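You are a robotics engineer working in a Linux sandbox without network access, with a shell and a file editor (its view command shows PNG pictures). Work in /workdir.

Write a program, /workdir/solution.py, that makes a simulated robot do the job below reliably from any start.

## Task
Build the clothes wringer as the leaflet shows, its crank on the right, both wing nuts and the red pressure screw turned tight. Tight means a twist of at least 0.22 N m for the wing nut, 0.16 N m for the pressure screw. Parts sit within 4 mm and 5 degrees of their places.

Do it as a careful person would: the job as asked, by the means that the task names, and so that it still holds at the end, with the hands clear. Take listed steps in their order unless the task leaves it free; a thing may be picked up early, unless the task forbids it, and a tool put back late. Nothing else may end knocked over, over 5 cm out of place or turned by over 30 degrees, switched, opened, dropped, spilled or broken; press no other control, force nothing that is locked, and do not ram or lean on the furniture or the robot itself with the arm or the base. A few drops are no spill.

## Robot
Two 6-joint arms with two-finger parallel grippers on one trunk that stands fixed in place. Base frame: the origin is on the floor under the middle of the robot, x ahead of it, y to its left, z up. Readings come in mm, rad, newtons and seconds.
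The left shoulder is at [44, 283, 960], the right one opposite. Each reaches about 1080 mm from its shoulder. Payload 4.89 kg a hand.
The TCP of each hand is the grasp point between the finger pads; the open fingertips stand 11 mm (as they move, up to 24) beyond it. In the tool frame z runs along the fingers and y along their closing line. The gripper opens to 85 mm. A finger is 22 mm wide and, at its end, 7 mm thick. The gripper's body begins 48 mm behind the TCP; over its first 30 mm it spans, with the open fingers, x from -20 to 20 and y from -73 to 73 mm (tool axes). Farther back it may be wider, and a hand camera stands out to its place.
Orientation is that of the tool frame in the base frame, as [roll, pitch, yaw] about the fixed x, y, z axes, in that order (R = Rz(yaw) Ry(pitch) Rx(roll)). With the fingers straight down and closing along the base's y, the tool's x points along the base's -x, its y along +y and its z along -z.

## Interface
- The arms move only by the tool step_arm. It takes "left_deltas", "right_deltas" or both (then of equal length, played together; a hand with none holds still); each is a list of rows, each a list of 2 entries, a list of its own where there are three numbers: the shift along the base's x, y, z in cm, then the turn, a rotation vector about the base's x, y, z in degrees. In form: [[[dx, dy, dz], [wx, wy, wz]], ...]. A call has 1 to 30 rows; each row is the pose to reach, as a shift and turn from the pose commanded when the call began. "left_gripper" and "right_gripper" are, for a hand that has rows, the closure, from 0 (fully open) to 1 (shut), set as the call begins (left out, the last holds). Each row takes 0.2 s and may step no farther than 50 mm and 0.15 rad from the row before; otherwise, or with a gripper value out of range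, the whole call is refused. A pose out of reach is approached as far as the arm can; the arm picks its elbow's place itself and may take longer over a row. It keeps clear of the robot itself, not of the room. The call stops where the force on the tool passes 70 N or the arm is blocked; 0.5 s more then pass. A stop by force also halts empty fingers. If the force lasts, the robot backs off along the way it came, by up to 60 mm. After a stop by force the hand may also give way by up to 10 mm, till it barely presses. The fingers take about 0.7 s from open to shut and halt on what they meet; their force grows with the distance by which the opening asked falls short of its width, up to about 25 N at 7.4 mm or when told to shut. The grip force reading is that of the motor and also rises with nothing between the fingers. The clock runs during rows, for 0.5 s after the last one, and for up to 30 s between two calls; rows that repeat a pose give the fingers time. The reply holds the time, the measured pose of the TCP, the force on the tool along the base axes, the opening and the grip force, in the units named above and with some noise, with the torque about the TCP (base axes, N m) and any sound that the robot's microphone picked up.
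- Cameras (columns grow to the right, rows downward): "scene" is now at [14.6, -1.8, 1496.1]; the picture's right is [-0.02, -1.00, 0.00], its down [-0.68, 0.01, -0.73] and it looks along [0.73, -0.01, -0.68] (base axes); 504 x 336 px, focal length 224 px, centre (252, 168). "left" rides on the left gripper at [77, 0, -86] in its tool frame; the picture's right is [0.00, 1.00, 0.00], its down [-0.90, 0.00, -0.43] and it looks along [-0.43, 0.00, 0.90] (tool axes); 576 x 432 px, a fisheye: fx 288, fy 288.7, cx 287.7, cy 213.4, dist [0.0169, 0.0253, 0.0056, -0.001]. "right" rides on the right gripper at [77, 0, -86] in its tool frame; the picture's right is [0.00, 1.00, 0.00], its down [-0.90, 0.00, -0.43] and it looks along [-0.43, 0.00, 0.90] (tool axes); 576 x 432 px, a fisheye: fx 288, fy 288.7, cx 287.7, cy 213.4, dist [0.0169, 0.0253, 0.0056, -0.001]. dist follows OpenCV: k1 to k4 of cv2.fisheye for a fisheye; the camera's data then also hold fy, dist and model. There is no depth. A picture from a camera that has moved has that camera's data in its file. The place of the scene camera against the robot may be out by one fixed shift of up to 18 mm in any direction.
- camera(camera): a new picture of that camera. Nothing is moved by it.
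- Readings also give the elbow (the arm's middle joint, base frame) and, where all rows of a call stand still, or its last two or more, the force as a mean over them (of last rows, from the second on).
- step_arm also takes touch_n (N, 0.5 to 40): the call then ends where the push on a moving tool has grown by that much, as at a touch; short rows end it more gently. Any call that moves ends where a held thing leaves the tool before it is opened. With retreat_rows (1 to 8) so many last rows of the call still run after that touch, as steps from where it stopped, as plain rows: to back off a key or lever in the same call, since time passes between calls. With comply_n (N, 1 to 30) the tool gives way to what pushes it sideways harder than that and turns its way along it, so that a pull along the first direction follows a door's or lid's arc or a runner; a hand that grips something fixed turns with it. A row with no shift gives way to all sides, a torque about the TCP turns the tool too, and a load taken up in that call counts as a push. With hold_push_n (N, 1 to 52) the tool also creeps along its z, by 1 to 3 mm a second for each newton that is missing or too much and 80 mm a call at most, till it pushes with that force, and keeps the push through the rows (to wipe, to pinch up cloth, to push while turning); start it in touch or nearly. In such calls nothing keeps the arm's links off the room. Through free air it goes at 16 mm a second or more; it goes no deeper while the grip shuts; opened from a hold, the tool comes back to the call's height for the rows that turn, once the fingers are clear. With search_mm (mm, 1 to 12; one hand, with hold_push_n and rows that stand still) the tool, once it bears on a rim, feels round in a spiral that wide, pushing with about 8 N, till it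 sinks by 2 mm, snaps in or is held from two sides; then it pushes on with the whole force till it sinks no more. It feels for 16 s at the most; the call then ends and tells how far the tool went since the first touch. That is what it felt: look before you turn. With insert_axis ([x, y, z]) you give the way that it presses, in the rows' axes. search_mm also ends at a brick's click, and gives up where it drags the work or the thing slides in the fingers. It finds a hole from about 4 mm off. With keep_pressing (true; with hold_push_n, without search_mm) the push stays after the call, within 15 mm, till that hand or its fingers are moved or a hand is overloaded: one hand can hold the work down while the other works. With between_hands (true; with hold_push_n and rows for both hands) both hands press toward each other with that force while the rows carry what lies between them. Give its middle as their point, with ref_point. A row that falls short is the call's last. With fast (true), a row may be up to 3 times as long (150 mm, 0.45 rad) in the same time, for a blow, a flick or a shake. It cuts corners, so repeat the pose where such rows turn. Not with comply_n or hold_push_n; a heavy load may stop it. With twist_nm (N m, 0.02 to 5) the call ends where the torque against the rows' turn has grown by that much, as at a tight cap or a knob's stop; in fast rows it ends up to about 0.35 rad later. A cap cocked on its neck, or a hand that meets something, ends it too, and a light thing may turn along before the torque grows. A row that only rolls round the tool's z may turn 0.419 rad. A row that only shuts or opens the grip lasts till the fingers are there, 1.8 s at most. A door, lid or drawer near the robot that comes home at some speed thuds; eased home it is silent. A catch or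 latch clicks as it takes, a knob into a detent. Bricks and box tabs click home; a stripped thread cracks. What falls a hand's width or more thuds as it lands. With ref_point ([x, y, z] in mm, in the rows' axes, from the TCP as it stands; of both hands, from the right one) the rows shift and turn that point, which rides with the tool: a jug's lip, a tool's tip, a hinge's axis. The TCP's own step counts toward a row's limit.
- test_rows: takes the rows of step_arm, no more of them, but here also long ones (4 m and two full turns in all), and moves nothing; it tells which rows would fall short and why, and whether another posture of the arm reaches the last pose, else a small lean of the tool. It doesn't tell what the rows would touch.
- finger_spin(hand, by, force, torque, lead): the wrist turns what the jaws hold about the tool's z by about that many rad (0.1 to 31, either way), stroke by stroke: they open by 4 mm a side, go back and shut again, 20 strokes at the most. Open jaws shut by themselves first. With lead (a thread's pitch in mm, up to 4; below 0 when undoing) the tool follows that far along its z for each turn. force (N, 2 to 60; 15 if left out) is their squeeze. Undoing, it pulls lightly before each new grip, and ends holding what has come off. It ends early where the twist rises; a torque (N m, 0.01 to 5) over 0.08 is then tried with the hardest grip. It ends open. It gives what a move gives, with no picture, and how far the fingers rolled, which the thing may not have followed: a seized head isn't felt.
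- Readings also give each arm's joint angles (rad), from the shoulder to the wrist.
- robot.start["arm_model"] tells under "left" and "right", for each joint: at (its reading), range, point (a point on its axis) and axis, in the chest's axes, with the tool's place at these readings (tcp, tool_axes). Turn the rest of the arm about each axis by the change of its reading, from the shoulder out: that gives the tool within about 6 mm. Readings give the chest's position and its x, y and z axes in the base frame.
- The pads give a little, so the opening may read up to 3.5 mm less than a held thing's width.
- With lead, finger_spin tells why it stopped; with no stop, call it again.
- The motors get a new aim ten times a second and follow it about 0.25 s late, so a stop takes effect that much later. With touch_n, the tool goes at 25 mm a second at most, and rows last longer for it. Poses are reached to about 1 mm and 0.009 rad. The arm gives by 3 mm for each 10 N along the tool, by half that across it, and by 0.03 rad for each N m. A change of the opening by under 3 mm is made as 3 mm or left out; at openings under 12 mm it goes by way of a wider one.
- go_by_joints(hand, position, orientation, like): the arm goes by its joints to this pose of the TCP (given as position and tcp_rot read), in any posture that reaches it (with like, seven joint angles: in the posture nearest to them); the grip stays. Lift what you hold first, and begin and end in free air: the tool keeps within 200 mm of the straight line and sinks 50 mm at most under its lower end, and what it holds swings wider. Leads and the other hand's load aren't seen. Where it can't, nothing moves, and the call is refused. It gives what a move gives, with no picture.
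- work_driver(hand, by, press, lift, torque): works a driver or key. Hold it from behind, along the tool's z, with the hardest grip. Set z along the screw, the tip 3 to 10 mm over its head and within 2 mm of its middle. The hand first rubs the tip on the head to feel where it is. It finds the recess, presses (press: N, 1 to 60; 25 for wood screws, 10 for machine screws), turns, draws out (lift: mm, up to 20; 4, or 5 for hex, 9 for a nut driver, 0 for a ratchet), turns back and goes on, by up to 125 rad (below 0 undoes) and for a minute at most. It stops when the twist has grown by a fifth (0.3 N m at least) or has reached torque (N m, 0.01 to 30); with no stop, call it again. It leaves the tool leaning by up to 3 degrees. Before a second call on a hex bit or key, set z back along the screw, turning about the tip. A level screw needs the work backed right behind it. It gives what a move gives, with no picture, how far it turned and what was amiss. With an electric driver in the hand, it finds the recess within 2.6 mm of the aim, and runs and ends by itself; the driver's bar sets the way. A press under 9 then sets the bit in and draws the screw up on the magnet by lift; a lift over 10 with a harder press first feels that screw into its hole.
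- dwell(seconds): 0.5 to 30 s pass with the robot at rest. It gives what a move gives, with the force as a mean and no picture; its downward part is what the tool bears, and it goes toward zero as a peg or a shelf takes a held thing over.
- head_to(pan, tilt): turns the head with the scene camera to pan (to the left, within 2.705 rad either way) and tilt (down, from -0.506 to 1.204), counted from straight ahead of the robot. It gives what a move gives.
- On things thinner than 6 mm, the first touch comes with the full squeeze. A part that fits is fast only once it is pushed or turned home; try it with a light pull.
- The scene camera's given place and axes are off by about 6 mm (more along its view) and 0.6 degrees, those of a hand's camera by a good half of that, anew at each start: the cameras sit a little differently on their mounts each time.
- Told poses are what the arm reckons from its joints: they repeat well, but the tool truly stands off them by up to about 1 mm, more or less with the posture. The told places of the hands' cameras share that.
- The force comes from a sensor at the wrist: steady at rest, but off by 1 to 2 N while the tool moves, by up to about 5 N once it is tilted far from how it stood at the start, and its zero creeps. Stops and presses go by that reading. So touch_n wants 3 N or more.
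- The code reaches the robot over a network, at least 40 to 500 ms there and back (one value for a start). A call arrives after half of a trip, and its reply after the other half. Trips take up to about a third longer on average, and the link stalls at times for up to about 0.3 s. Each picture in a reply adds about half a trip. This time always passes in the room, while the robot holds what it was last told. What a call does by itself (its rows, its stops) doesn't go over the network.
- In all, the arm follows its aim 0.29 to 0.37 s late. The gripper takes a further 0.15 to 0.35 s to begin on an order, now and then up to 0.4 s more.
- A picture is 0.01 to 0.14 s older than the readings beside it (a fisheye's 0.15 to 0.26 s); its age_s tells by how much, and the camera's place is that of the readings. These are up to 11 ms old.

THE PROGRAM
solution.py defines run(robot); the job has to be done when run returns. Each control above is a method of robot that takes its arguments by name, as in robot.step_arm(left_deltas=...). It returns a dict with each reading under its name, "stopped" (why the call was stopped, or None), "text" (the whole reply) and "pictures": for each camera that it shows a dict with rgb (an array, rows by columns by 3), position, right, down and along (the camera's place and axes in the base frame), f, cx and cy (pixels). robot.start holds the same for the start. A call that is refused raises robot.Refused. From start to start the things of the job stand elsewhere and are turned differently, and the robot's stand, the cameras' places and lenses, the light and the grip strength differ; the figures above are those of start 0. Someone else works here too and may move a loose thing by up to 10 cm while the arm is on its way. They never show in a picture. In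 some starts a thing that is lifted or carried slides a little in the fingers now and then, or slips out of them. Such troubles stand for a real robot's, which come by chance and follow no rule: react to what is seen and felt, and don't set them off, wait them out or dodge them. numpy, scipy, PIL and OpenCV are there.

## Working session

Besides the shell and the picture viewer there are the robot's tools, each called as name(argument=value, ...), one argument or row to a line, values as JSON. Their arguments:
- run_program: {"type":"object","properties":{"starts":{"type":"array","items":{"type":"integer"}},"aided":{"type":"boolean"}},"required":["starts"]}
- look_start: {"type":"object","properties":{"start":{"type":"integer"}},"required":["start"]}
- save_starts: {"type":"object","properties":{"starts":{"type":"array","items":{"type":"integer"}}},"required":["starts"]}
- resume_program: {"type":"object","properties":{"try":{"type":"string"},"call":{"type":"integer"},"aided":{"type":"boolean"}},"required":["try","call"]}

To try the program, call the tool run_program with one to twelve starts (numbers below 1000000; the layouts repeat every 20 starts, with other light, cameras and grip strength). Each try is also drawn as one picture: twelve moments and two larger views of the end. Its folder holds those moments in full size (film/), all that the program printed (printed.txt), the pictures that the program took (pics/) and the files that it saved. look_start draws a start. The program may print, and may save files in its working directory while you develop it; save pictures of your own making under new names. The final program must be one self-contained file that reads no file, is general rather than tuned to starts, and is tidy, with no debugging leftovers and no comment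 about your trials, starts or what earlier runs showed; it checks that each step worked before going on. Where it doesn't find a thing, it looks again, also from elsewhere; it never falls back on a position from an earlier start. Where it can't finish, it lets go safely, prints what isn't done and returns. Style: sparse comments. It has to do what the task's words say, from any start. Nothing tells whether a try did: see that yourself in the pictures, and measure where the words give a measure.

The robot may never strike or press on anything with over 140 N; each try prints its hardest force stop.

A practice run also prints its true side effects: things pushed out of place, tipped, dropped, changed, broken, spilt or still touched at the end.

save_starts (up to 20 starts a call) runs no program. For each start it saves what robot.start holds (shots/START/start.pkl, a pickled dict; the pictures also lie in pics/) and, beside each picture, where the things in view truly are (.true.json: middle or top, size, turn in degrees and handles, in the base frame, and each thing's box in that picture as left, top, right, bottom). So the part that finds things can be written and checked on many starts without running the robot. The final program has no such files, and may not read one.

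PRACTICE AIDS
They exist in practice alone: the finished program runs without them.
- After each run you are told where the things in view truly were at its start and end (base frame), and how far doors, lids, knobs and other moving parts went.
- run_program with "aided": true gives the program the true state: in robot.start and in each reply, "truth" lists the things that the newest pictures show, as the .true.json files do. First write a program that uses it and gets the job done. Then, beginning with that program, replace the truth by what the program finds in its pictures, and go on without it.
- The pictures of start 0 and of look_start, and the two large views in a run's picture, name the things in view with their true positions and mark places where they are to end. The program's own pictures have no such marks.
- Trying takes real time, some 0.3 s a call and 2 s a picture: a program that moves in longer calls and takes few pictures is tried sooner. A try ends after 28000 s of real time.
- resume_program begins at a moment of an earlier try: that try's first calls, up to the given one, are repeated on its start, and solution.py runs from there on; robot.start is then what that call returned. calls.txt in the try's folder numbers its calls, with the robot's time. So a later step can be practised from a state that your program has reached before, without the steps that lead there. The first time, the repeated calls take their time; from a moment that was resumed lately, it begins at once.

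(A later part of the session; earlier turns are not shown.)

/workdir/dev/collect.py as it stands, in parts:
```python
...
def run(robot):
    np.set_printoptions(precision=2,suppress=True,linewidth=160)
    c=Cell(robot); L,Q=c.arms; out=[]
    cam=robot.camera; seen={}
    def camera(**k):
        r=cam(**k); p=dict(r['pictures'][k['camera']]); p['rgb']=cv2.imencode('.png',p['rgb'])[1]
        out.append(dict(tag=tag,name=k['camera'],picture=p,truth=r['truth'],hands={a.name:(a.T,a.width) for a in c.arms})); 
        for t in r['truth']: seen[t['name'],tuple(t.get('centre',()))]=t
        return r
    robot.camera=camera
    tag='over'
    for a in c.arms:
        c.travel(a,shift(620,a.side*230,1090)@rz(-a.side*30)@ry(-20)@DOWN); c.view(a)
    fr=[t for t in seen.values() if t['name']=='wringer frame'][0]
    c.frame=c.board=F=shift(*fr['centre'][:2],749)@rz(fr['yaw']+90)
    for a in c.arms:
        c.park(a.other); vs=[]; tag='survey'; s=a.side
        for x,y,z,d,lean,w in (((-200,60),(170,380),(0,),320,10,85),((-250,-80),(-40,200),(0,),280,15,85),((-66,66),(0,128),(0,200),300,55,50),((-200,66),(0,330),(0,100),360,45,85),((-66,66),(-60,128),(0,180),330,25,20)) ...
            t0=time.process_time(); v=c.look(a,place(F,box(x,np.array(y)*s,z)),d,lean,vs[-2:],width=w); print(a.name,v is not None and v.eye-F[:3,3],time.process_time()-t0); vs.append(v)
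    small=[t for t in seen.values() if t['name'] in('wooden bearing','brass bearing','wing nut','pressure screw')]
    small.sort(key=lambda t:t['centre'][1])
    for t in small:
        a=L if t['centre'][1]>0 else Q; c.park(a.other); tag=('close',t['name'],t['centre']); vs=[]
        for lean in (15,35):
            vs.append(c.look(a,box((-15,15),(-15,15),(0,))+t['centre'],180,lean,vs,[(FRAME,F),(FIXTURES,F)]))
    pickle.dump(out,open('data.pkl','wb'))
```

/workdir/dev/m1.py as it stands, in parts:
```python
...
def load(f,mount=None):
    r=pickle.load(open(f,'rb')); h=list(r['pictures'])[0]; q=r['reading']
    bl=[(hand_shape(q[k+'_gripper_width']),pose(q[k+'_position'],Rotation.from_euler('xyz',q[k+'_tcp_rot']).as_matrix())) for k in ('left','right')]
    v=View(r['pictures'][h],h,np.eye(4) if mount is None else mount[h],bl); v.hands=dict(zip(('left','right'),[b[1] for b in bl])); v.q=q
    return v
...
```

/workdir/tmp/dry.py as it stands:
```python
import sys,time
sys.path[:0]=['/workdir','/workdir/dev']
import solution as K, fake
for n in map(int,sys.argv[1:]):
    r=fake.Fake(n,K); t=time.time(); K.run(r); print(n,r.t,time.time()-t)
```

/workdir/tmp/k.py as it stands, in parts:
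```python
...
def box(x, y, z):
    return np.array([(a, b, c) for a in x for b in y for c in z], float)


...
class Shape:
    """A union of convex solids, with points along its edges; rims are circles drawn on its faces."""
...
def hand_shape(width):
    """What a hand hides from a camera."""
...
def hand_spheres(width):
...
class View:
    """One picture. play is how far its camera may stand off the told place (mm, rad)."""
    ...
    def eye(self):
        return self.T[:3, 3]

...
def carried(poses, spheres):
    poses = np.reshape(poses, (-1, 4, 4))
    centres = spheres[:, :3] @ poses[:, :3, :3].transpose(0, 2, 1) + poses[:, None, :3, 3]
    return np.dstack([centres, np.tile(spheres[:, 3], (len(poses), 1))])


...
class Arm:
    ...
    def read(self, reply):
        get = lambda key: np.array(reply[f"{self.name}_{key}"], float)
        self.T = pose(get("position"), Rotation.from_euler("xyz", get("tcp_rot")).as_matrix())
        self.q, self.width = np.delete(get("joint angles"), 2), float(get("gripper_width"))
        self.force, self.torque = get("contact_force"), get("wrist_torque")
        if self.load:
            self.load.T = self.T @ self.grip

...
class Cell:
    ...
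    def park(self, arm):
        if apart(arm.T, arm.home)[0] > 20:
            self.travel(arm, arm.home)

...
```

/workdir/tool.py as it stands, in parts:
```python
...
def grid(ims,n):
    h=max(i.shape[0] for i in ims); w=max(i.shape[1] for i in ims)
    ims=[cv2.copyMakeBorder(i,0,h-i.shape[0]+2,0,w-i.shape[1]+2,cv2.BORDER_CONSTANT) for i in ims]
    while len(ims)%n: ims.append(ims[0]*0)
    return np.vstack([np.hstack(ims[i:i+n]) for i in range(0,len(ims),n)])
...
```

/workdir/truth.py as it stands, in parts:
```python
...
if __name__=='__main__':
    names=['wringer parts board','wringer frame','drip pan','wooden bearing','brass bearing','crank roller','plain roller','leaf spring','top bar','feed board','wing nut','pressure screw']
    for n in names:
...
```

```bash
cd /workdir && ls runs/011_start1 && cat runs/011_start1/calls.txt | head -70 && cat > dev/ds.py <<'E'
import sys,pickle,glob; sys.path[:0]=['/workdir/tmp','/workdir/dev','/workdir']
from k import *
np.set_printoptions(precision=2,suppress=True,linewidth=170)
def data(n):
    f=sorted(glob.glob(f'/workdir/runs/01[12]_start{n}/data.pkl'))[-1]
    D=pickle.load(open(f,'rb'))
    for d in D: d['picture']['rgb']=cv2.imdecode(d['picture']['rgb'],1)
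    return D
def view_of(d,M=None):
    v=View(d['picture'],d['name'],np.eye(4) if M is None else M[d['name']],[(hand_shape(round(w)),T) for T,w in d['hands'].values()])
    v.hand,v.width=d['hands'][d['name']]; v.d=d
    return v
E
cat > tmp/q.py <<'E'
import sys; sys.path[:0]=['/workdir/dev']
from ds import *
for n in range(12):
    D=data(n); seen={}
    print('start',n)
    for i,d in enumerate(D):
        T,w=d['hands'][d['name']]; s=carried(T,hand_spheres(round(w)))[0]; low=s[np.argmin(s[:,2]-s[:,3])]
        for t in d['truth']:
            if 'centre' not in t: continue
            old=seen.setdefault(t['name'],[])
            if t['centre'] not in old:
                if old and min(np.linalg.norm(np.subtract(o,t['centre'])) for o in old)>2 and (len(old)>=(2 if t['name'] in('wooden bearing','brass bearing','wing nut') else 1)): print('  ',i,d['tag'],t['name'],old,'->',t['centre'],'lowest',low[:3]-[0,0,low[3]])
                old.append(t['centre'])
    print('   lowest',[int((lambda s:(s[:,2]-s[:,3]).min())(carried(d['hands'][d['name']][0],hand_spheres(85))[0])) for d in D])
E
python3 tmp/q.py
```

```text
calls.txt
data.pkl
film
film.png
pics
printed.txt
solution.py
1 2.3 s step_arm
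2 2.5 s camera
3 5.0 s step_arm
4 5.2 s camera
5 7.8 s step_arm
6 10.6 s step_arm
7 10.8 s camera
8 15.1 s step_arm
9 15.3 s camera
10 18.3 s step_arm
11 18.5 s camera
12 23.0 s step_arm
13 23.3 s camera
14 27.1 s step_arm
15 27.3 s camera
16 32.2 s step_arm
17 35.7 s step_arm
18 35.9 s camera
19 39.6 s step_arm
20 39.7 s camera
21 42.8 s step_arm
22 43.0 s camera
23 47.5 s step_arm
24 47.6 s camera
25 50.9 s step_arm
26 51.1 s camera
27 54.2 s step_arm
28 54.3 s camera
29 58.2 s step_arm
30 58.4 s camera
31 62.0 s step_arm
32 62.2 s camera
33 66.1 s step_arm
34 66.2 s camera
35 69.1 s step_arm
36 69.3 s camera
37 73.2 s step_arm
38 73.4 s camera
39 76.0 s step_arm
40 76.2 s camera
41 80.1 s step_arm
42 80.3 s camera
43 85.6 s step_arm
44 90.8 s step_arm
45 91.0 s camera
46 98.2 s step_arm
47 100.2 s step_arm
48 100.3 s camera
49 102.6 s step_arm
50 102.8 s camera
51 109.7 s step_arm
52 109.8 s camera
53 112.3 s step_arm
54 112.4 s camera
55 115.9 s step_arm
56 116.0 s camera
start 0
   15 ('close', 'pressure screw', [691.0, -148.0, 758.0]) plain roller [[689.0, 299.0, 768.0]] -> [689.0, 302.0, 768.0] lowest [ 718.83 -232.82  783.4 ]
   16 ('close', 'wing nut', [640.0, -62.0, 755.0]) crank roller [[771.0, -241.0, 771.0]] -> [767.0, -197.0, 792.0] lowest [ 697.76 -124.52  795.35]
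   17 ('close', 'wing nut', [640.0, -62.0, 755.0]) brass bearing [[614.0, -161.0, 763.0], [588.0, 15.0, 758.0]] -> [620.0, -163.0, 763.0] lowest [ 612.2  -146.39  779.92]
   lowest [1078, 1078, 955, 878, 930, 919, 1020, 944, 878, 958, 919, 1020, 805, 787, 801, 783, 795, 779, 771, 781, 769, 768, 796, 779, 802, 784]
start 1
   15 ('close', 'brass bearing', [806.0, -94.0, 763.0]) wringer frame [[932.0, 14.0, 855.0]] -> [920.0, 2.0, 855.0] lowest [ 842.56 -180.39  778.16]
   15 ('close', 'brass bearing', [806.0, -94.0, 763.0]) drip pan [[756.0, 376.0, 756.0]] -> [752.0, 368.0, 756.0] lowest [ 842.56 -180.39  778.16]
   15 ('close', 'brass bearing', [806.0, -94.0, 763.0]) wooden bearing [[810.0, 151.0, 760.0], [832.0, 27.0, 760.0]] -> [801.0, 142.0, 760.0] lowest [ 842.56 -180.39  778.16]
   15 ('close', 'brass bearing', [806.0, -94.0, 763.0]) brass bearing [[806.0, -94.0, 763.0], [679.0, -25.0, 753.0]] -> [792.0, -103.0, 763.0] lowest [ 842.56 -180.39  778.16]
   15 ('close', 'brass bearing', [806.0, -94.0, 763.0]) wooden bearing [[810.0, 151.0, 760.0], [832.0, 27.0, 760.0], [801.0, 142.0, 760.0]] -> [820.0, 18.0, 760.0] lowest [ 842.56 -180.39  778.16]
   15 ('close', 'brass bearing', [806.0, -94.0, 763.0]) crank roller [[879.0, -219.0, 771.0]] -> [860.0, -230.0, 773.0] lowest [ 842.56 -180.39  778.16]
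   15 ('close', 'brass bearing', [806.0, -94.0, 763.0]) plain roller [[844.0, 287.0, 771.0]] -> [837.0, 277.0, 771.0] lowest [ 842.56 -180.39  778.16]
   15 ('close', 'brass bearing', [806.0, -94.0, 763.0]) leaf spring [[845.0, -262.0, 761.0]] -> [828.0, -272.0, 761.0] lowest [ 842.56 -180.39  778.16]
   15 ('close', 'brass bearing', [806.0, -94.0, 763.0]) top bar [[839.0, 208.0, 766.0]] -> [831.0, 198.0, 766.0] lowest [ 842.56 -180.39  778.16]
   15 ('close', 'brass bearing', [806.0, -94.0, 763.0]) feed board [[846.0, -337.0, 766.0]] -> [827.0, -347.0, 766.0] lowest [ 842.56 -180.39  778.16]
   15 ('close', 'brass bearing', [806.0, -94.0, 763.0]) wing nut [[722.0, 92.0, 755.0], [783.0, -37.0, 755.0]] -> [711.0, 85.0, 755.0] lowest [ 842.56 -180.39  778.16]
   15 ('close', 'brass bearing', [806.0, -94.0, 763.0]) wing nut [[722.0, 92.0, 755.0], [783.0, -37.0, 755.0], [711.0, 85.0, 755.0]] -> [770.0, -45.0, 755.0] lowest [ 842.56 -180.39  778.16]
   15 ('close', 'brass bearing', [806.0, -94.0, 763.0]) pressure screw [[728.0, -140.0, 758.0]] -> [712.0, -148.0, 758.0] lowest [ 842.56 -180.39  778.16]
   15 ('close', 'brass bearing', [806.0, -94.0, 763.0]) wringer parts board [[872.0, 13.0, 764.0]] -> [860.0, 2.0, 764.0] lowest [ 842.56 -180.39  778.16]
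   16 ('close', 'wing nut', [783.0, -37.0, 755.0]) crank roller [[879.0, -219.0, 771.0], [860.0, -230.0, 773.0]] -> [858.0, -230.0, 774.0] lowest [ 824.64 -136.37  828.99]
   lowest [1078, 1077, 954, 878, 911, 919, 1020, 940, 878, 912, 918, 1015, 793, 808, 798, 778, 828, 793, 764, 822, 781, 781, 792, 780, 802, 784]
start 2
   25 ('close', 'wooden bearing', [547.0, 230.0, 755.0]) top bar [[699.0, 288.0, 766.0]] -> [702.0, 288.0, 766.0] lowest [564.37 302.84 805.55]
   lowest [1078, 1078, 950, 901, 912, 919, 986, 939, 817, 912, 901, 1036, 769, 771, 803, 767, 782, 770, 798, 780, 797, 774, 794, 785, 789, 805]
start 3
   21 ('close', 'wing nut', [730.0, 84.0, 755.0]) brass bearing [[711.0, -90.0, 763.0], [660.0, 151.0, 763.0]] -> [734.0, 182.0, 763.0] lowest [717.06 172.27 776.7 ]
   22 ('close', 'brass bearing', [660.0, 151.0, 763.0]) brass bearing [[711.0, -90.0, 763.0], [660.0, 151.0, 763.0], [734.0, 182.0, 763.0]] -> [707.0, 204.0, 763.0] lowest [639.34 228.69 806.24]
   lowest [1078, 1077, 954, 878, 930, 919, 1021, 944, 855, 959, 852, 973, 792, 783, 797, 789, 772, 813, 776, 766, 795, 776, 806, 788, 793, 775]
start 4
   lowest [1078, 1078, 939, 884, 912, 896, 972, 939, 886, 911, 919, 1022, 804, 813, 791, 799, 803, 784, 805, 788, 783, 759, 759, 803, 801, 781]
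start 5
   15 ('close', 'wooden bearing', [848.0, -240.0, 760.0]) brass bearing [[765.0, -40.0, 763.0], [776.0, -292.0, 763.0]] -> [766.0, -295.0, 763.0] lowest [ 777.06 -304.3   773.5 ]
   16 ('close', 'pressure screw', [749.0, -213.0, 753.0]) brass bearing [[765.0, -40.0, 763.0], [776.0, -292.0, 763.0], [766.0, -295.0, 763.0]] -> [732.0, -283.0, 753.0] lowest [ 685.01 -273.37  786.63]
   lowest [1078, 1077, 924, 768, 869, 919, 983, 939, 901, 1025, 919, 986, 821, 788, 802, 773, 786, 803, 818, 783, 798, 779, 795, 785, 804, 767]
start 6
   lowest [1078, 1078, 955, 877, 930, 918, 1021, 944, 878, 1004, 918, 1015, 794, 808, 806, 783, 790, 776, 768, 787, 771, 770, 795, 784, 789, 778]
start 7
   lowest [1078, 1078, 939, 901, 912, 918, 986, 939, 817, 815, 985, 973, 771, 764, 774, 766, 793, 782, 785, 774, 798, 779, 806, 788, 802, 784]
start 8
   15 ('close', 'brass bearing', [695.0, 18.0, 754.0]) brass bearing [[695.0, 18.0, 754.0], [691.0, 94.0, 754.0]] -> [695.0, 91.0, 754.0] lowest [695.46 110.75 775.62]
   21 ('close', 'brass bearing', [691.0, 94.0, 754.0]) wooden bearing [[760.0, 173.0, 760.0], [841.0, 151.0, 760.0]] -> [762.0, 175.0, 760.0] lowest [746.2  163.69 779.85]
   lowest [1078, 1078, 939, 881, 912, 918, 1022, 939, 884, 911, 896, 973, 799, 762, 764, 775, 776, 824, 793, 762, 789, 779, 795, 784, 803, 784]
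start 9
   lowest [1078, 1078, 954, 887, 911, 901, 1021, 954, 855, 912, 901, 1021, 797, 778, 815, 804, 796, 776, 771, 815, 776, 758, 798, 787, 802, 784]
start 10
   lowest [1078, 1078, 939, 902, 912, 919, 986, 939, 768, 912, 967, 972, 793, 782, 804, 784, 766, 767, 794, 782, 790, 771, 805, 814, 803, 810]
start 11
   22 ('close', 'brass bearing', [833.0, 71.0, 763.0]) wooden bearing [[814.0, -47.0, 760.0], [717.0, 140.0, 760.0]] -> [724.0, 135.0, 760.0] lowest [837.   155.44 804.44]
   lowest [1077, 1078, 939, 850, 913, 1011, 866, 940, 877, 912, 918, 1021, 793, 782, 801, 784, 776, 824, 774, 740, 790, 758, 804, 767, 803, 783]
```

View /workdir/runs/011_start0/film.png

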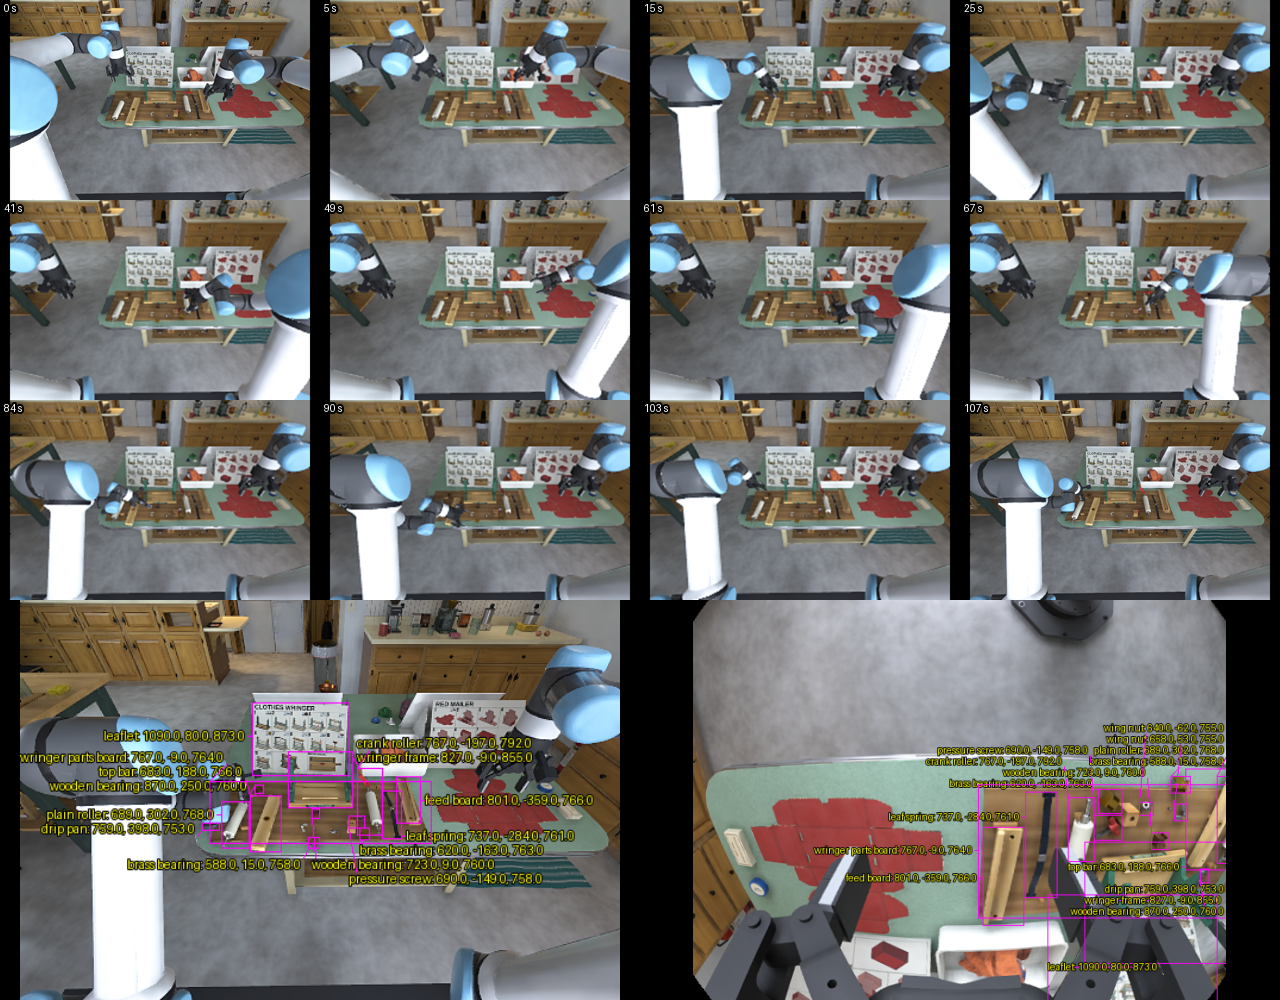

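```bash
cd /workdir && python3 - <<'E'
s=open('dev/collect.py').read()
s=s.replace("    for a in c.arms:\n        c.park(a.other); vs=[]","    ob=c.obstacles; LAYER=Shape([box((-280,130),(-480,480),(-9,30))],2000); c.obstacles=lambda *a:ob(*a)+[(LAYER,F)]\n    for a in c.arms:\n        c.park(a.other); vs=[]")
s=s.replace("; print(a.name,v is not None and v.eye-F[:3,3],time.process_time()-t0)","")
open('dev/collect.py','w').write(s)
E
cat tmp/k.py dev/collect.py > solution.py; cd tmp; export OMP_NUM_THREADS=1 OPENBLAS_NUM_THREADS=1; python3 dry.py 12 15
```

```text
12 110.39999999999995 6.712387323379517
15 116.99999999999993 7.218712091445923
```

run_program(
  starts=[12,13,14,15,16,17,18,19],
  aided=true,
)

```text
start 12: the program ran to its end; ended at 114 s after 55 calls; force stops 0; side effects: none; picture: runs/012_start12/film.png
truly, at the start (base frame, mm): wringer frame middle [835.0, 90.0, 855.0], turned -90.0 degrees; drip pan middle [750.0, 442.0, 756.0], turned 0.0 degrees; wooden bearing middle [590.0, 71.0, 751.0], turned -94.0 degrees; brass bearing middle [736.0, 133.0, 763.0], turned -172.0 degrees; wooden bearing middle [603.0, 145.0, 758.0], turned 121.0 degrees; brass bearing middle [595.0, -25.0, 758.0], turned -63.0 degrees; crank roller middle [779.0, -142.0, 771.0], turned 0.0 degrees; plain roller middle [750.0, 364.0, 771.0], turned 0.0 degrees; leaf spring middle [745.0, -185.0, 761.0], turned 0.0 degrees; top bar middle [745.0, 285.0, 766.0], turned 0.0 degrees; feed board middle [776.0, -306.0, 761.0], turned 150.0 degrees; wing nut middle [670.0, 135.0, 755.0], turned -107.0 degrees; wing nut middle [647.0, 79.0, 755.0], turned 35.0 degrees; pressure screw middle [697.0, -58.0, 758.0], turned -5.0 degrees; red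 mailer left inner wall middle [740.0, -408.0, 741.0], turned to 0.0 degrees (shut 90.0, open 0.0); red mailer left wall top middle [740.0, -443.0, 741.0], turned to 0.0 degrees (shut 90.0, open 0.0)
truly, at the end (base frame, mm): wringer frame middle [835.0, 90.0, 855.0], turned -90.0 degrees; drip pan middle [750.0, 442.0, 756.0], turned 0.0 degrees; wooden bearing middle [590.0, 71.0, 751.0], turned -94.0 degrees; brass bearing middle [736.0, 133.0, 763.0], turned -172.0 degrees; wooden bearing middle [603.0, 145.0, 758.0], turned 121.0 degrees; brass bearing middle [595.0, -25.0, 758.0], turned -63.0 degrees; crank roller middle [779.0, -142.0, 771.0], turned 0.0 degrees; plain roller middle [750.0, 364.0, 771.0], turned 0.0 degrees; leaf spring middle [745.0, -185.0, 761.0], turned 0.0 degrees; top bar middle [745.0, 285.0, 766.0], turned 0.0 degrees; feed board middle [776.0, -306.0, 761.0], turned 150.0 degrees; wing nut middle [670.0, 135.0, 755.0], turned -107.0 degrees; wing nut middle [647.0, 79.0, 755.0], turned 35.0 degrees; pressure screw middle [697.0, -58.0, 758.0], turned -5.0 degrees; wringer parts board middle [775.0, 90.0, 764.0], turned -90.0 degrees; red mailer left front ear middle [655.0, -491.0, 741.0], turned to -0.0 degrees (shut 90.0, open 0.0)
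truly, parts that move: red mailer left inner wall turns from 90 (shut) to 0 (open) degrees: 0 at the start, 0 to 0 on the way, 0 at the end; red mailer left wall top turns from 90 (shut) to 0 (open) degrees: 0 at the start, 0 to 0 on the way, 0 at the end; red mailer left front ear turns from 90 (shut) to 0 (open) degrees: -0 at the start, -0 to -0 on the way, -0 at the end; red mailer front wall turns from 90 (shut) to 0 (open) degrees: 0 at the start, 0 to 0 on the way, 0 at the end

start 13: the program ran to its end; ended at 127 s after 55 calls; force stops 0; side effects: none; picture: runs/012_start13/film.png
truly, at the start (base frame, mm): wringer frame middle [889.0, 6.0, 855.0], turned -90.0 degrees; drip pan middle [828.0, 389.0, 756.0], turned -15.0 degrees; wooden bearing middle [729.0, 122.0, 760.0], turned -9.0 degrees; brass bearing middle [643.0, -24.0, 754.0], turned -140.0 degrees; wooden bearing middle [771.0, 25.0, 760.0], turned -130.0 degrees; brass bearing middle [768.0, -46.0, 763.0], turned -15.0 degrees; crank roller middle [832.0, -225.0, 771.0], turned 0.0 degrees; plain roller middle [806.0, 281.0, 771.0], turned 0.0 degrees; leaf spring middle [797.0, -268.0, 761.0], turned 0.0 degrees; top bar middle [800.0, 202.0, 766.0], turned 0.0 degrees; feed board middle [802.0, -384.0, 760.0], turned 3.0 degrees; wing nut middle [703.0, 57.0, 755.0], turned 114.0 degrees; wing nut middle [698.0, -58.0, 755.0], turned -23.0 degrees; pressure screw middle [763.0, -135.0, 758.0], turned -166.0 degrees; red mailer left inner wall middle [790.0, -508.0, 741.0], turned to 0.0 degrees (shut 90.0, open 0.0); red mailer left wall top middle [790.0, -543.0, 741.0], turned to 0.0 degrees (shut 90.0, open 0.0)
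truly, at the end (base frame, mm): wringer frame middle [889.0, 6.0, 855.0], turned -90.0 degrees; drip pan middle [828.0, 389.0, 756.0], turned -15.0 degrees; wooden bearing middle [729.0, 122.0, 760.0], turned -9.0 degrees; brass bearing middle [643.0, -24.0, 754.0], turned -140.0 degrees; wooden bearing middle [771.0, 25.0, 760.0], turned -130.0 degrees; brass bearing middle [768.0, -46.0, 763.0], turned -15.0 degrees; crank roller middle [832.0, -225.0, 771.0], turned 0.0 degrees; plain roller middle [806.0, 281.0, 771.0], turned 0.0 degrees; leaf spring middle [797.0, -268.0, 761.0], turned 0.0 degrees; top bar middle [800.0, 202.0, 766.0], turned 0.0 degrees; feed board middle [802.0, -384.0, 760.0], turned 3.0 degrees; wing nut middle [703.0, 57.0, 755.0], turned 114.0 degrees; wing nut middle [698.0, -58.0, 755.0], turned -23.0 degrees; pressure screw middle [763.0, -135.0, 758.0], turned -166.0 degrees; wringer parts board middle [829.0, 7.0, 764.0], turned -90.0 degrees; leaflet middle [1117.0, 49.0, 873.0], turned -89.0 degrees
truly, parts that move: red mailer left inner wall turns from 90 (shut) to 0 (open) degrees: 0 at the start, 0 to 0 on the way, 0 at the end; red mailer left wall top turns from 90 (shut) to 0 (open) degrees: 0 at the start, 0 to 0 on the way, 0 at the end; red mailer left front ear turns from 90 (shut) to 0 (open) degrees: -0 at the start, -0 to -0 on the way, -0 at the end

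start 14: the program ran to its end; ended at 132 s after 55 calls; force stops 0; side effects: none; picture: runs/012_start14/film.png
truly, at the start (base frame, mm): wringer frame middle [842.0, -45.0, 855.0], turned -89.0 degrees; drip pan middle [735.0, 307.0, 756.0], turned 7.0 degrees; wooden bearing middle [606.0, -40.0, 756.0], turned -180.0 degrees; brass bearing middle [798.0, -200.0, 763.0], turned 5.0 degrees; wooden bearing middle [620.0, 60.0, 760.0], turned -94.0 degrees; brass bearing middle [669.0, 55.0, 763.0], turned 104.0 degrees; crank roller middle [790.0, -278.0, 771.0], turned 1.0 degrees; plain roller middle [752.0, 227.0, 771.0], turned 1.0 degrees; leaf spring middle [756.0, -322.0, 761.0], turned 1.0 degrees; top bar middle [749.0, 148.0, 766.0], turned 1.0 degrees; feed board middle [796.0, -453.0, 756.0], turned 179.0 degrees; wing nut middle [604.0, 12.0, 747.0], turned -73.0 degrees; wing nut middle [676.0, -26.0, 756.0], turned -117.0 degrees; pressure screw middle [604.0, -139.0, 750.0], turned 161.0 degrees; wringer parts board middle [782.0, -46.0, 764.0], turned -89.0 degrees; red mailer left inner wall middle [740.0, -558.0, 741.0], turned to 0.0 degrees (shut 90.0, open 0.0)
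truly, at the end (base frame, mm): wringer frame middle [842.0, -45.0, 855.0], turned -89.0 degrees; drip pan middle [735.0, 307.0, 756.0], turned 7.0 degrees; wooden bearing middle [606.0, -40.0, 756.0], turned -180.0 degrees; brass bearing middle [798.0, -200.0, 763.0], turned 5.0 degrees; wooden bearing middle [620.0, 60.0, 760.0], turned -94.0 degrees; brass bearing middle [669.0, 55.0, 763.0], turned 104.0 degrees; crank roller middle [790.0, -278.0, 771.0], turned 1.0 degrees; plain roller middle [752.0, 227.0, 771.0], turned 1.0 degrees; leaf spring middle [756.0, -322.0, 761.0], turned 1.0 degrees; top bar middle [749.0, 148.0, 766.0], turned 1.0 degrees; feed board middle [796.0, -453.0, 756.0], turned 179.0 degrees; wing nut middle [604.0, 12.0, 747.0], turned -73.0 degrees; wing nut middle [676.0, -26.0, 756.0], turned -117.0 degrees; pressure screw middle [604.0, -139.0, 750.0], turned 161.0 degrees; wringer parts board middle [782.0, -46.0, 764.0], turned -89.0 degrees; red mailer left front ear middle [655.0, -641.0, 741.0], turned to -0.0 degrees (shut 90.0, open 0.0)
truly, parts that move: red mailer left inner wall turns from 90 (shut) to 0 (open) degrees: 0 at the start, 0 to 0 on the way, 0 at the end; red mailer left front ear turns from 90 (shut) to 0 (open) degrees: -0 at the start, -0 to -0 on the way, -0 at the end; red mailer left wall top turns from 90 (shut) to 0 (open) degrees: 0 at the start, 0 to 0 on the way, 0 at the end

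start 15: the program ran to its end; ended at 128 s after 55 calls; force stops 0; side effects: none; picture: runs/012_start15/film.png
truly, at the start (base frame, mm): wringer frame middle [785.0, 40.0, 855.0], turned -90.0 degrees; drip pan middle [728.0, 393.0, 756.0], turned 179.0 degrees; wooden bearing middle [570.0, 159.0, 760.0], turned -81.0 degrees; brass bearing middle [622.0, -107.0, 763.0], turned 1.0 degrees; wooden bearing middle [543.0, 34.0, 751.0], turned 64.0 degrees; brass bearing middle [537.0, -115.0, 754.0], turned 92.0 degrees; crank roller middle [729.0, -192.0, 771.0], turned 0.0 degrees; plain roller middle [700.0, 314.0, 771.0], turned 0.0 degrees; leaf spring middle [678.0, -271.0, 761.0], turned -177.0 degrees; top bar middle [695.0, 235.0, 766.0], turned 0.0 degrees; feed board middle [687.0, -377.0, 750.0], turned 180.0 degrees; wing nut middle [631.0, 60.0, 755.0], turned -30.0 degrees; wing nut middle [605.0, 0.0, 759.0], turned 0.0 degrees; pressure screw middle [569.0, -57.0, 758.0], turned 169.0 degrees; red mailer left inner wall middle [690.0, -458.0, 741.0], turned to 0.0 degrees (shut 90.0, open 0.0); wringer parts board middle [725.0, 40.0, 764.0], turned -90.0 degrees
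truly, at the end (base frame, mm): wringer frame middle [785.0, 40.0, 855.0], turned -90.0 degrees; drip pan middle [728.0, 393.0, 756.0], turned 179.0 degrees; wooden bearing middle [570.0, 159.0, 760.0], turned -81.0 degrees; brass bearing middle [622.0, -107.0, 763.0], turned 1.0 degrees; wooden bearing middle [543.0, 34.0, 751.0], turned 64.0 degrees; brass bearing middle [537.0, -115.0, 754.0], turned 92.0 degrees; crank roller middle [729.0, -192.0, 771.0], turned 0.0 degrees; plain roller middle [700.0, 314.0, 771.0], turned 0.0 degrees; leaf spring middle [678.0, -271.0, 761.0], turned -177.0 degrees; top bar middle [695.0, 235.0, 766.0], turned 0.0 degrees; feed board middle [687.0, -377.0, 750.0], turned 180.0 degrees; wing nut middle [631.0, 60.0, 755.0], turned -30.0 degrees; wing nut middle [605.0, 0.0, 759.0], turned 0.0 degrees; pressure screw middle [569.0, -57.0, 758.0], turned 169.0 degrees; wringer parts board middle [725.0, 40.0, 764.0], turned -90.0 degrees; red mailer left front ear middle [605.0, -541.0, 741.0], turned to -0.0 degrees (shut 90.0, open 0.0)
truly, parts that move: red mailer left inner wall turns from 90 (shut) to 0 (open) degrees: 0 at the start, 0 to 0 on the way, 0 at the end; red mailer left front ear turns from 90 (shut) to 0 (open) degrees: -0 at the start, -0 to -0 on the way, -0 at the end; red mailer left wall top turns from 90 (shut) to 0 (open) degrees: 0 at the start, 0 to 0 on the way, 0 at the end

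start 16: the program ran to its end; ended at 116 s after 55 calls; force stops 0; side effects: none; picture: runs/012_start16/film.png
truly, at the start (base frame, mm): wringer frame middle [831.0, 11.0, 855.0], turned -90.0 degrees; drip pan middle [782.0, 365.0, 756.0], turned -178.0 degrees; wooden bearing middle [668.0, 43.0, 760.0], turned 146.0 degrees; brass bearing middle [737.0, -56.0, 763.0], turned -1.0 degrees; wooden bearing middle [596.0, -14.0, 757.0], turned -137.0 degrees; brass bearing middle [613.0, 100.0, 763.0], turned 166.0 degrees; crank roller middle [776.0, -220.0, 771.0], turned 0.0 degrees; plain roller middle [746.0, 285.0, 771.0], turned 0.0 degrees; leaf spring middle [741.0, -264.0, 761.0], turned 0.0 degrees; top bar middle [741.0, 206.0, 766.0], turned 0.0 degrees; feed board middle [675.0, -319.0, 766.0], turned 2.0 degrees; wing nut middle [593.0, 41.0, 747.0], turned -155.0 degrees; wing nut middle [702.0, -7.0, 755.0], turned 77.0 degrees; pressure screw middle [592.0, -102.0, 750.0], turned 18.0 degrees; red mailer left inner wall middle [740.0, -458.0, 741.0], turned to 0.0 degrees (shut 90.0, open 0.0); red mailer left wall top middle [740.0, -493.0, 741.0], turned to 0.0 degrees (shut 90.0, open 0.0)
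truly, at the end (base frame, mm): wringer frame middle [831.0, 11.0, 855.0], turned -90.0 degrees; drip pan middle [782.0, 365.0, 756.0], turned -178.0 degrees; wooden bearing middle [668.0, 43.0, 760.0], turned 146.0 degrees; brass bearing middle [737.0, -56.0, 763.0], turned -1.0 degrees; wooden bearing middle [596.0, -14.0, 757.0], turned -137.0 degrees; brass bearing middle [613.0, 100.0, 763.0], turned 166.0 degrees; crank roller middle [776.0, -220.0, 771.0], turned 0.0 degrees; plain roller middle [746.0, 285.0, 771.0], turned 0.0 degrees; leaf spring middle [741.0, -264.0, 761.0], turned 0.0 degrees; top bar middle [741.0, 206.0, 766.0], turned 0.0 degrees; feed board middle [675.0, -319.0, 766.0], turned 2.0 degrees; wing nut middle [593.0, 41.0, 747.0], turned -155.0 degrees; wing nut middle [702.0, -7.0, 755.0], turned 77.0 degrees; pressure screw middle [592.0, -102.0, 750.0], turned 18.0 degrees; wringer parts board middle [771.0, 11.0, 764.0], turned -90.0 degrees; red mailer left front ear middle [655.0, -541.0, 741.0], turned to -0.0 degrees (shut 90.0, open 0.0)
truly, parts that move: red mailer left inner wall turns from 90 (shut) to 0 (open) degrees: 0 at the start, 0 to 0 on the way, 0 at the end; red mailer left wall top turns from 90 (shut) to 0 (open) degrees: 0 at the start, 0 to 0 on the way, 0 at the end; red mailer left front ear turns from 90 (shut) to 0 (open) degrees: -0 at the start, -0 to -0 on the way, -0 at the end

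start 17: the program ran to its end; ended at 107 s after 55 calls; force stops 0; side effects: none; picture: runs/012_start17/film.png
truly, at the start (base frame, mm): wringer frame middle [839.0, -72.0, 855.0], turned -90.0 degrees; drip pan middle [755.0, 280.0, 756.0], turned 0.0 degrees; wooden bearing middle [593.0, 93.0, 751.0], turned 22.0 degrees; brass bearing middle [589.0, -89.0, 753.0], turned -169.0 degrees; wooden bearing middle [597.0, 13.0, 755.0], turned -149.0 degrees; brass bearing middle [654.0, -141.0, 763.0], turned 156.0 degrees; crank roller middle [783.0, -304.0, 771.0], turned 0.0 degrees; plain roller middle [755.0, 202.0, 771.0], turned 0.0 degrees; leaf spring middle [749.0, -347.0, 761.0], turned 0.0 degrees; top bar middle [750.0, 123.0, 766.0], turned 0.0 degrees; feed board middle [748.0, -422.0, 766.0], turned 0.0 degrees; wing nut middle [721.0, -12.0, 755.0], turned 26.0 degrees; wing nut middle [708.0, -73.0, 755.0], turned 174.0 degrees; pressure screw middle [653.0, -215.0, 758.0], turned -84.0 degrees; red mailer left inner wall middle [740.0, -558.0, 741.0], turned to 0.0 degrees (shut 90.0, open 0.0); red mailer left wall top middle [740.0, -593.0, 741.0], turned to 0.0 degrees (shut 90.0, open 0.0)
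truly, at the end (base frame, mm): wringer frame middle [839.0, -72.0, 855.0], turned -90.0 degrees; drip pan middle [755.0, 280.0, 756.0], turned 0.0 degrees; wooden bearing middle [593.0, 93.0, 751.0], turned 22.0 degrees; brass bearing middle [589.0, -89.0, 753.0], turned -169.0 degrees; wooden bearing middle [597.0, 13.0, 755.0], turned -149.0 degrees; brass bearing middle [654.0, -141.0, 763.0], turned 156.0 degrees; crank roller middle [783.0, -304.0, 771.0], turned 0.0 degrees; plain roller middle [755.0, 202.0, 771.0], turned 0.0 degrees; leaf spring middle [749.0, -347.0, 761.0], turned 0.0 degrees; top bar middle [750.0, 123.0, 766.0], turned 0.0 degrees; feed board middle [748.0, -422.0, 766.0], turned 0.0 degrees; wing nut middle [721.0, -12.0, 755.0], turned 26.0 degrees; wing nut middle [708.0, -73.0, 755.0], turned 174.0 degrees; pressure screw middle [653.0, -215.0, 758.0], turned -84.0 degrees; wringer parts board middle [779.0, -72.0, 764.0], turned -90.0 degrees; red mailer left front ear middle [655.0, -641.0, 741.0], turned to -0.0 degrees (shut 90.0, open 0.0)
truly, parts that move: red mailer left inner wall turns from 90 (shut) to 0 (open) degrees: 0 at the start, 0 to 0 on the way, 0 at the end; red mailer left wall top turns from 90 (shut) to 0 (open) degrees: 0 at the start, 0 to 0 on the way, 0 at the end; red mailer left front ear turns from 90 (shut) to 0 (open) degrees: -0 at the start, -0 to -0 on the way, -0 at the end

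start 18: the program ran to its end; ended at 125 s after 55 calls; force stops 0; side effects: none; picture: runs/012_start18/film.png
truly, at the start (base frame, mm): wringer frame middle [841.0, 43.0, 855.0], turned -90.0 degrees; drip pan middle [712.0, 432.0, 756.0], turned 19.0 degrees; wooden bearing middle [664.0, 139.0, 760.0], turned 138.0 degrees; brass bearing middle [593.0, 11.0, 754.0], turned -68.0 degrees; wooden bearing middle [602.0, 83.0, 755.0], turned 135.0 degrees; brass bearing middle [592.0, -179.0, 754.0], turned -122.0 degrees; crank roller middle [785.0, -189.0, 771.0], turned 0.0 degrees; plain roller middle [756.0, 317.0, 771.0], turned 0.0 degrees; leaf spring middle [751.0, -232.0, 761.0], turned 0.0 degrees; top bar middle [751.0, 238.0, 766.0], turned 0.0 degrees; feed board middle [675.0, -359.0, 759.0], turned 147.0 degrees; wing nut middle [720.0, 51.0, 755.0], turned -90.0 degrees; wing nut middle [669.0, -28.0, 755.0], turned -75.0 degrees; pressure screw middle [720.0, -69.0, 758.0], turned -69.0 degrees; red mailer left inner wall middle [740.0, -458.0, 741.0], turned to 0.0 degrees (shut 90.0, open 0.0)
truly, at the end (base frame, mm): wringer frame middle [841.0, 43.0, 855.0], turned -90.0 degrees; drip pan middle [712.0, 432.0, 756.0], turned 19.0 degrees; wooden bearing middle [664.0, 139.0, 760.0], turned 138.0 degrees; brass bearing middle [593.0, 11.0, 754.0], turned -68.0 degrees; wooden bearing middle [602.0, 83.0, 755.0], turned 135.0 degrees; brass bearing middle [592.0, -179.0, 754.0], turned -122.0 degrees; crank roller middle [785.0, -189.0, 771.0], turned 0.0 degrees; plain roller middle [756.0, 317.0, 771.0], turned 0.0 degrees; leaf spring middle [751.0, -232.0, 761.0], turned 0.0 degrees; top bar middle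 [751.0, 238.0, 766.0], turned 0.0 degrees; feed board middle [675.0, -359.0, 759.0], turned 147.0 degrees; wing nut middle [720.0, 51.0, 755.0], turned -90.0 degrees; wing nut middle [669.0, -28.0, 755.0], turned -75.0 degrees; pressure screw middle [720.0, -69.0, 758.0], turned -69.0 degrees; wringer parts board middle [781.0, 43.0, 764.0], turned -90.0 degrees; red mailer left front ear middle [655.0, -541.0, 741.0], turned to -0.0 degrees (shut 90.0, open 0.0)
truly, parts that move: red mailer left inner wall turns from 90 (shut) to 0 (open) degrees: 0 at the start, 0 to 0 on the way, 0 at the end; red mailer left front ear turns from 90 (shut) to 0 (open) degrees: -0 at the start, -0 to -0 on the way, -0 at the end; red mailer left wall top turns from 90 (shut) to 0 (open) degrees: 0 at the start, 0 to 0 on the way, 0 at the end

start 19: the program ran to its end; ended at 110 s after 55 calls; force stops 0; side effects: none; picture: runs/012_start19/film.png
truly, at the start (base frame, mm): wringer frame middle [935.0, -10.0, 855.0], turned -90.0 degrees; drip pan middle [934.0, 384.0, 756.0], turned 17.0 degrees; wooden bearing middle [802.0, 398.0, 751.0], turned 179.0 degrees; brass bearing middle [839.0, -107.0, 763.0], turned 96.0 degrees; wooden bearing middle [827.0, -149.0, 760.0], turned 4.0 degrees; brass bearing middle [694.0, 16.0, 758.0], turned -14.0 degrees; crank roller middle [879.0, -242.0, 771.0], turned 0.0 degrees; plain roller middle [848.0, 277.0, 769.0], turned -172.0 degrees; leaf spring middle [845.0, -285.0, 761.0], turned 0.0 degrees; top bar middle [845.0, 185.0, 766.0], turned 0.0 degrees; feed board middle [930.0, -346.0, 766.0], turned 4.0 degrees; wing nut middle [755.0, 43.0, 755.0], turned -96.0 degrees; wing nut middle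 [737.0, -65.0, 755.0], turned 38.0 degrees; pressure screw middle [722.0, -144.0, 758.0], turned -139.0 degrees
truly, at the end (base frame, mm): wringer frame middle [935.0, -10.0, 855.0], turned -90.0 degrees; drip pan middle [934.0, 384.0, 756.0], turned 17.0 degrees; wooden bearing middle [802.0, 398.0, 751.0], turned 179.0 degrees; brass bearing middle [839.0, -107.0, 763.0], turned 96.0 degrees; wooden bearing middle [827.0, -149.0, 760.0], turned 4.0 degrees; brass bearing middle [694.0, 16.0, 758.0], turned -14.0 degrees; crank roller middle [879.0, -242.0, 771.0], turned 0.0 degrees; plain roller middle [848.0, 277.0, 769.0], turned -172.0 degrees; leaf spring middle [845.0, -285.0, 761.0], turned 0.0 degrees; top bar middle [845.0, 185.0, 766.0], turned 0.0 degrees; feed board middle [930.0, -346.0, 766.0], turned 4.0 degrees; wing nut middle [755.0, 43.0, 755.0], turned -96.0 degrees; wing nut middle [737.0, -65.0, 755.0], turned 38.0 degrees; pressure screw middle [722.0, -144.0, 758.0], turned -139.0 degrees; wringer parts board middle [875.0, -10.0, 764.0], turned -90.0 degrees; red mailer left front ear middle [755.0, -591.0, 741.0], turned to -0.0 degrees (shut 90.0, open 0.0)
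truly, parts that move: red mailer left inner wall turns from 90 (shut) to 0 (open) degrees: 0 at the start, 0 to 0 on the way, 0 at the end; red mailer left wall top turns from 90 (shut) to 0 (open) degrees: 0 at the start, 0 to 0 on the way, 0 at the end; red mailer left front ear turns from 90 (shut) to 0 (open) degrees: -0 at the start, -0 to -0 on the way, -0 at the end
```

```bash
cd /workdir && cat > tmp/q.py <<'E'
import sys; sys.path[:0]=['/workdir/dev']
from ds import *; import tool
D=data(13)
cv2.imwrite('tmp/a.png',tool.grid([d['picture']['rgb'][...,::-1].copy() for d in D[:12]],3))
print(D[0]['truth'][:3])
E
python3 tmp/q.py
```

```text
[{'name': 'wringer frame', 'centre': [889.0, 6.0, 855.0], 'size': [256.0, 134.0, 212.0], 'yaw': -90.0, 'tilt': 0, 'foot_top_z': [749.0, 961.0]}, {'name': 'drip pan', 'centre': [828.0, 389.0, 756.0], 'size': [198.0, 58.0, 15.0], 'yaw': -15.0, 'tilt': 0, 'foot_top_z': [749.0, 764.0]}, {'name': 'wooden bearing', 'centre': [729.0, 122.0, 760.0], 'size': [25.0, 26.0, 22.0], 'yaw': -9.0, 'tilt': 0, 'foot_top_z': [749.0, 771.0]}]
```

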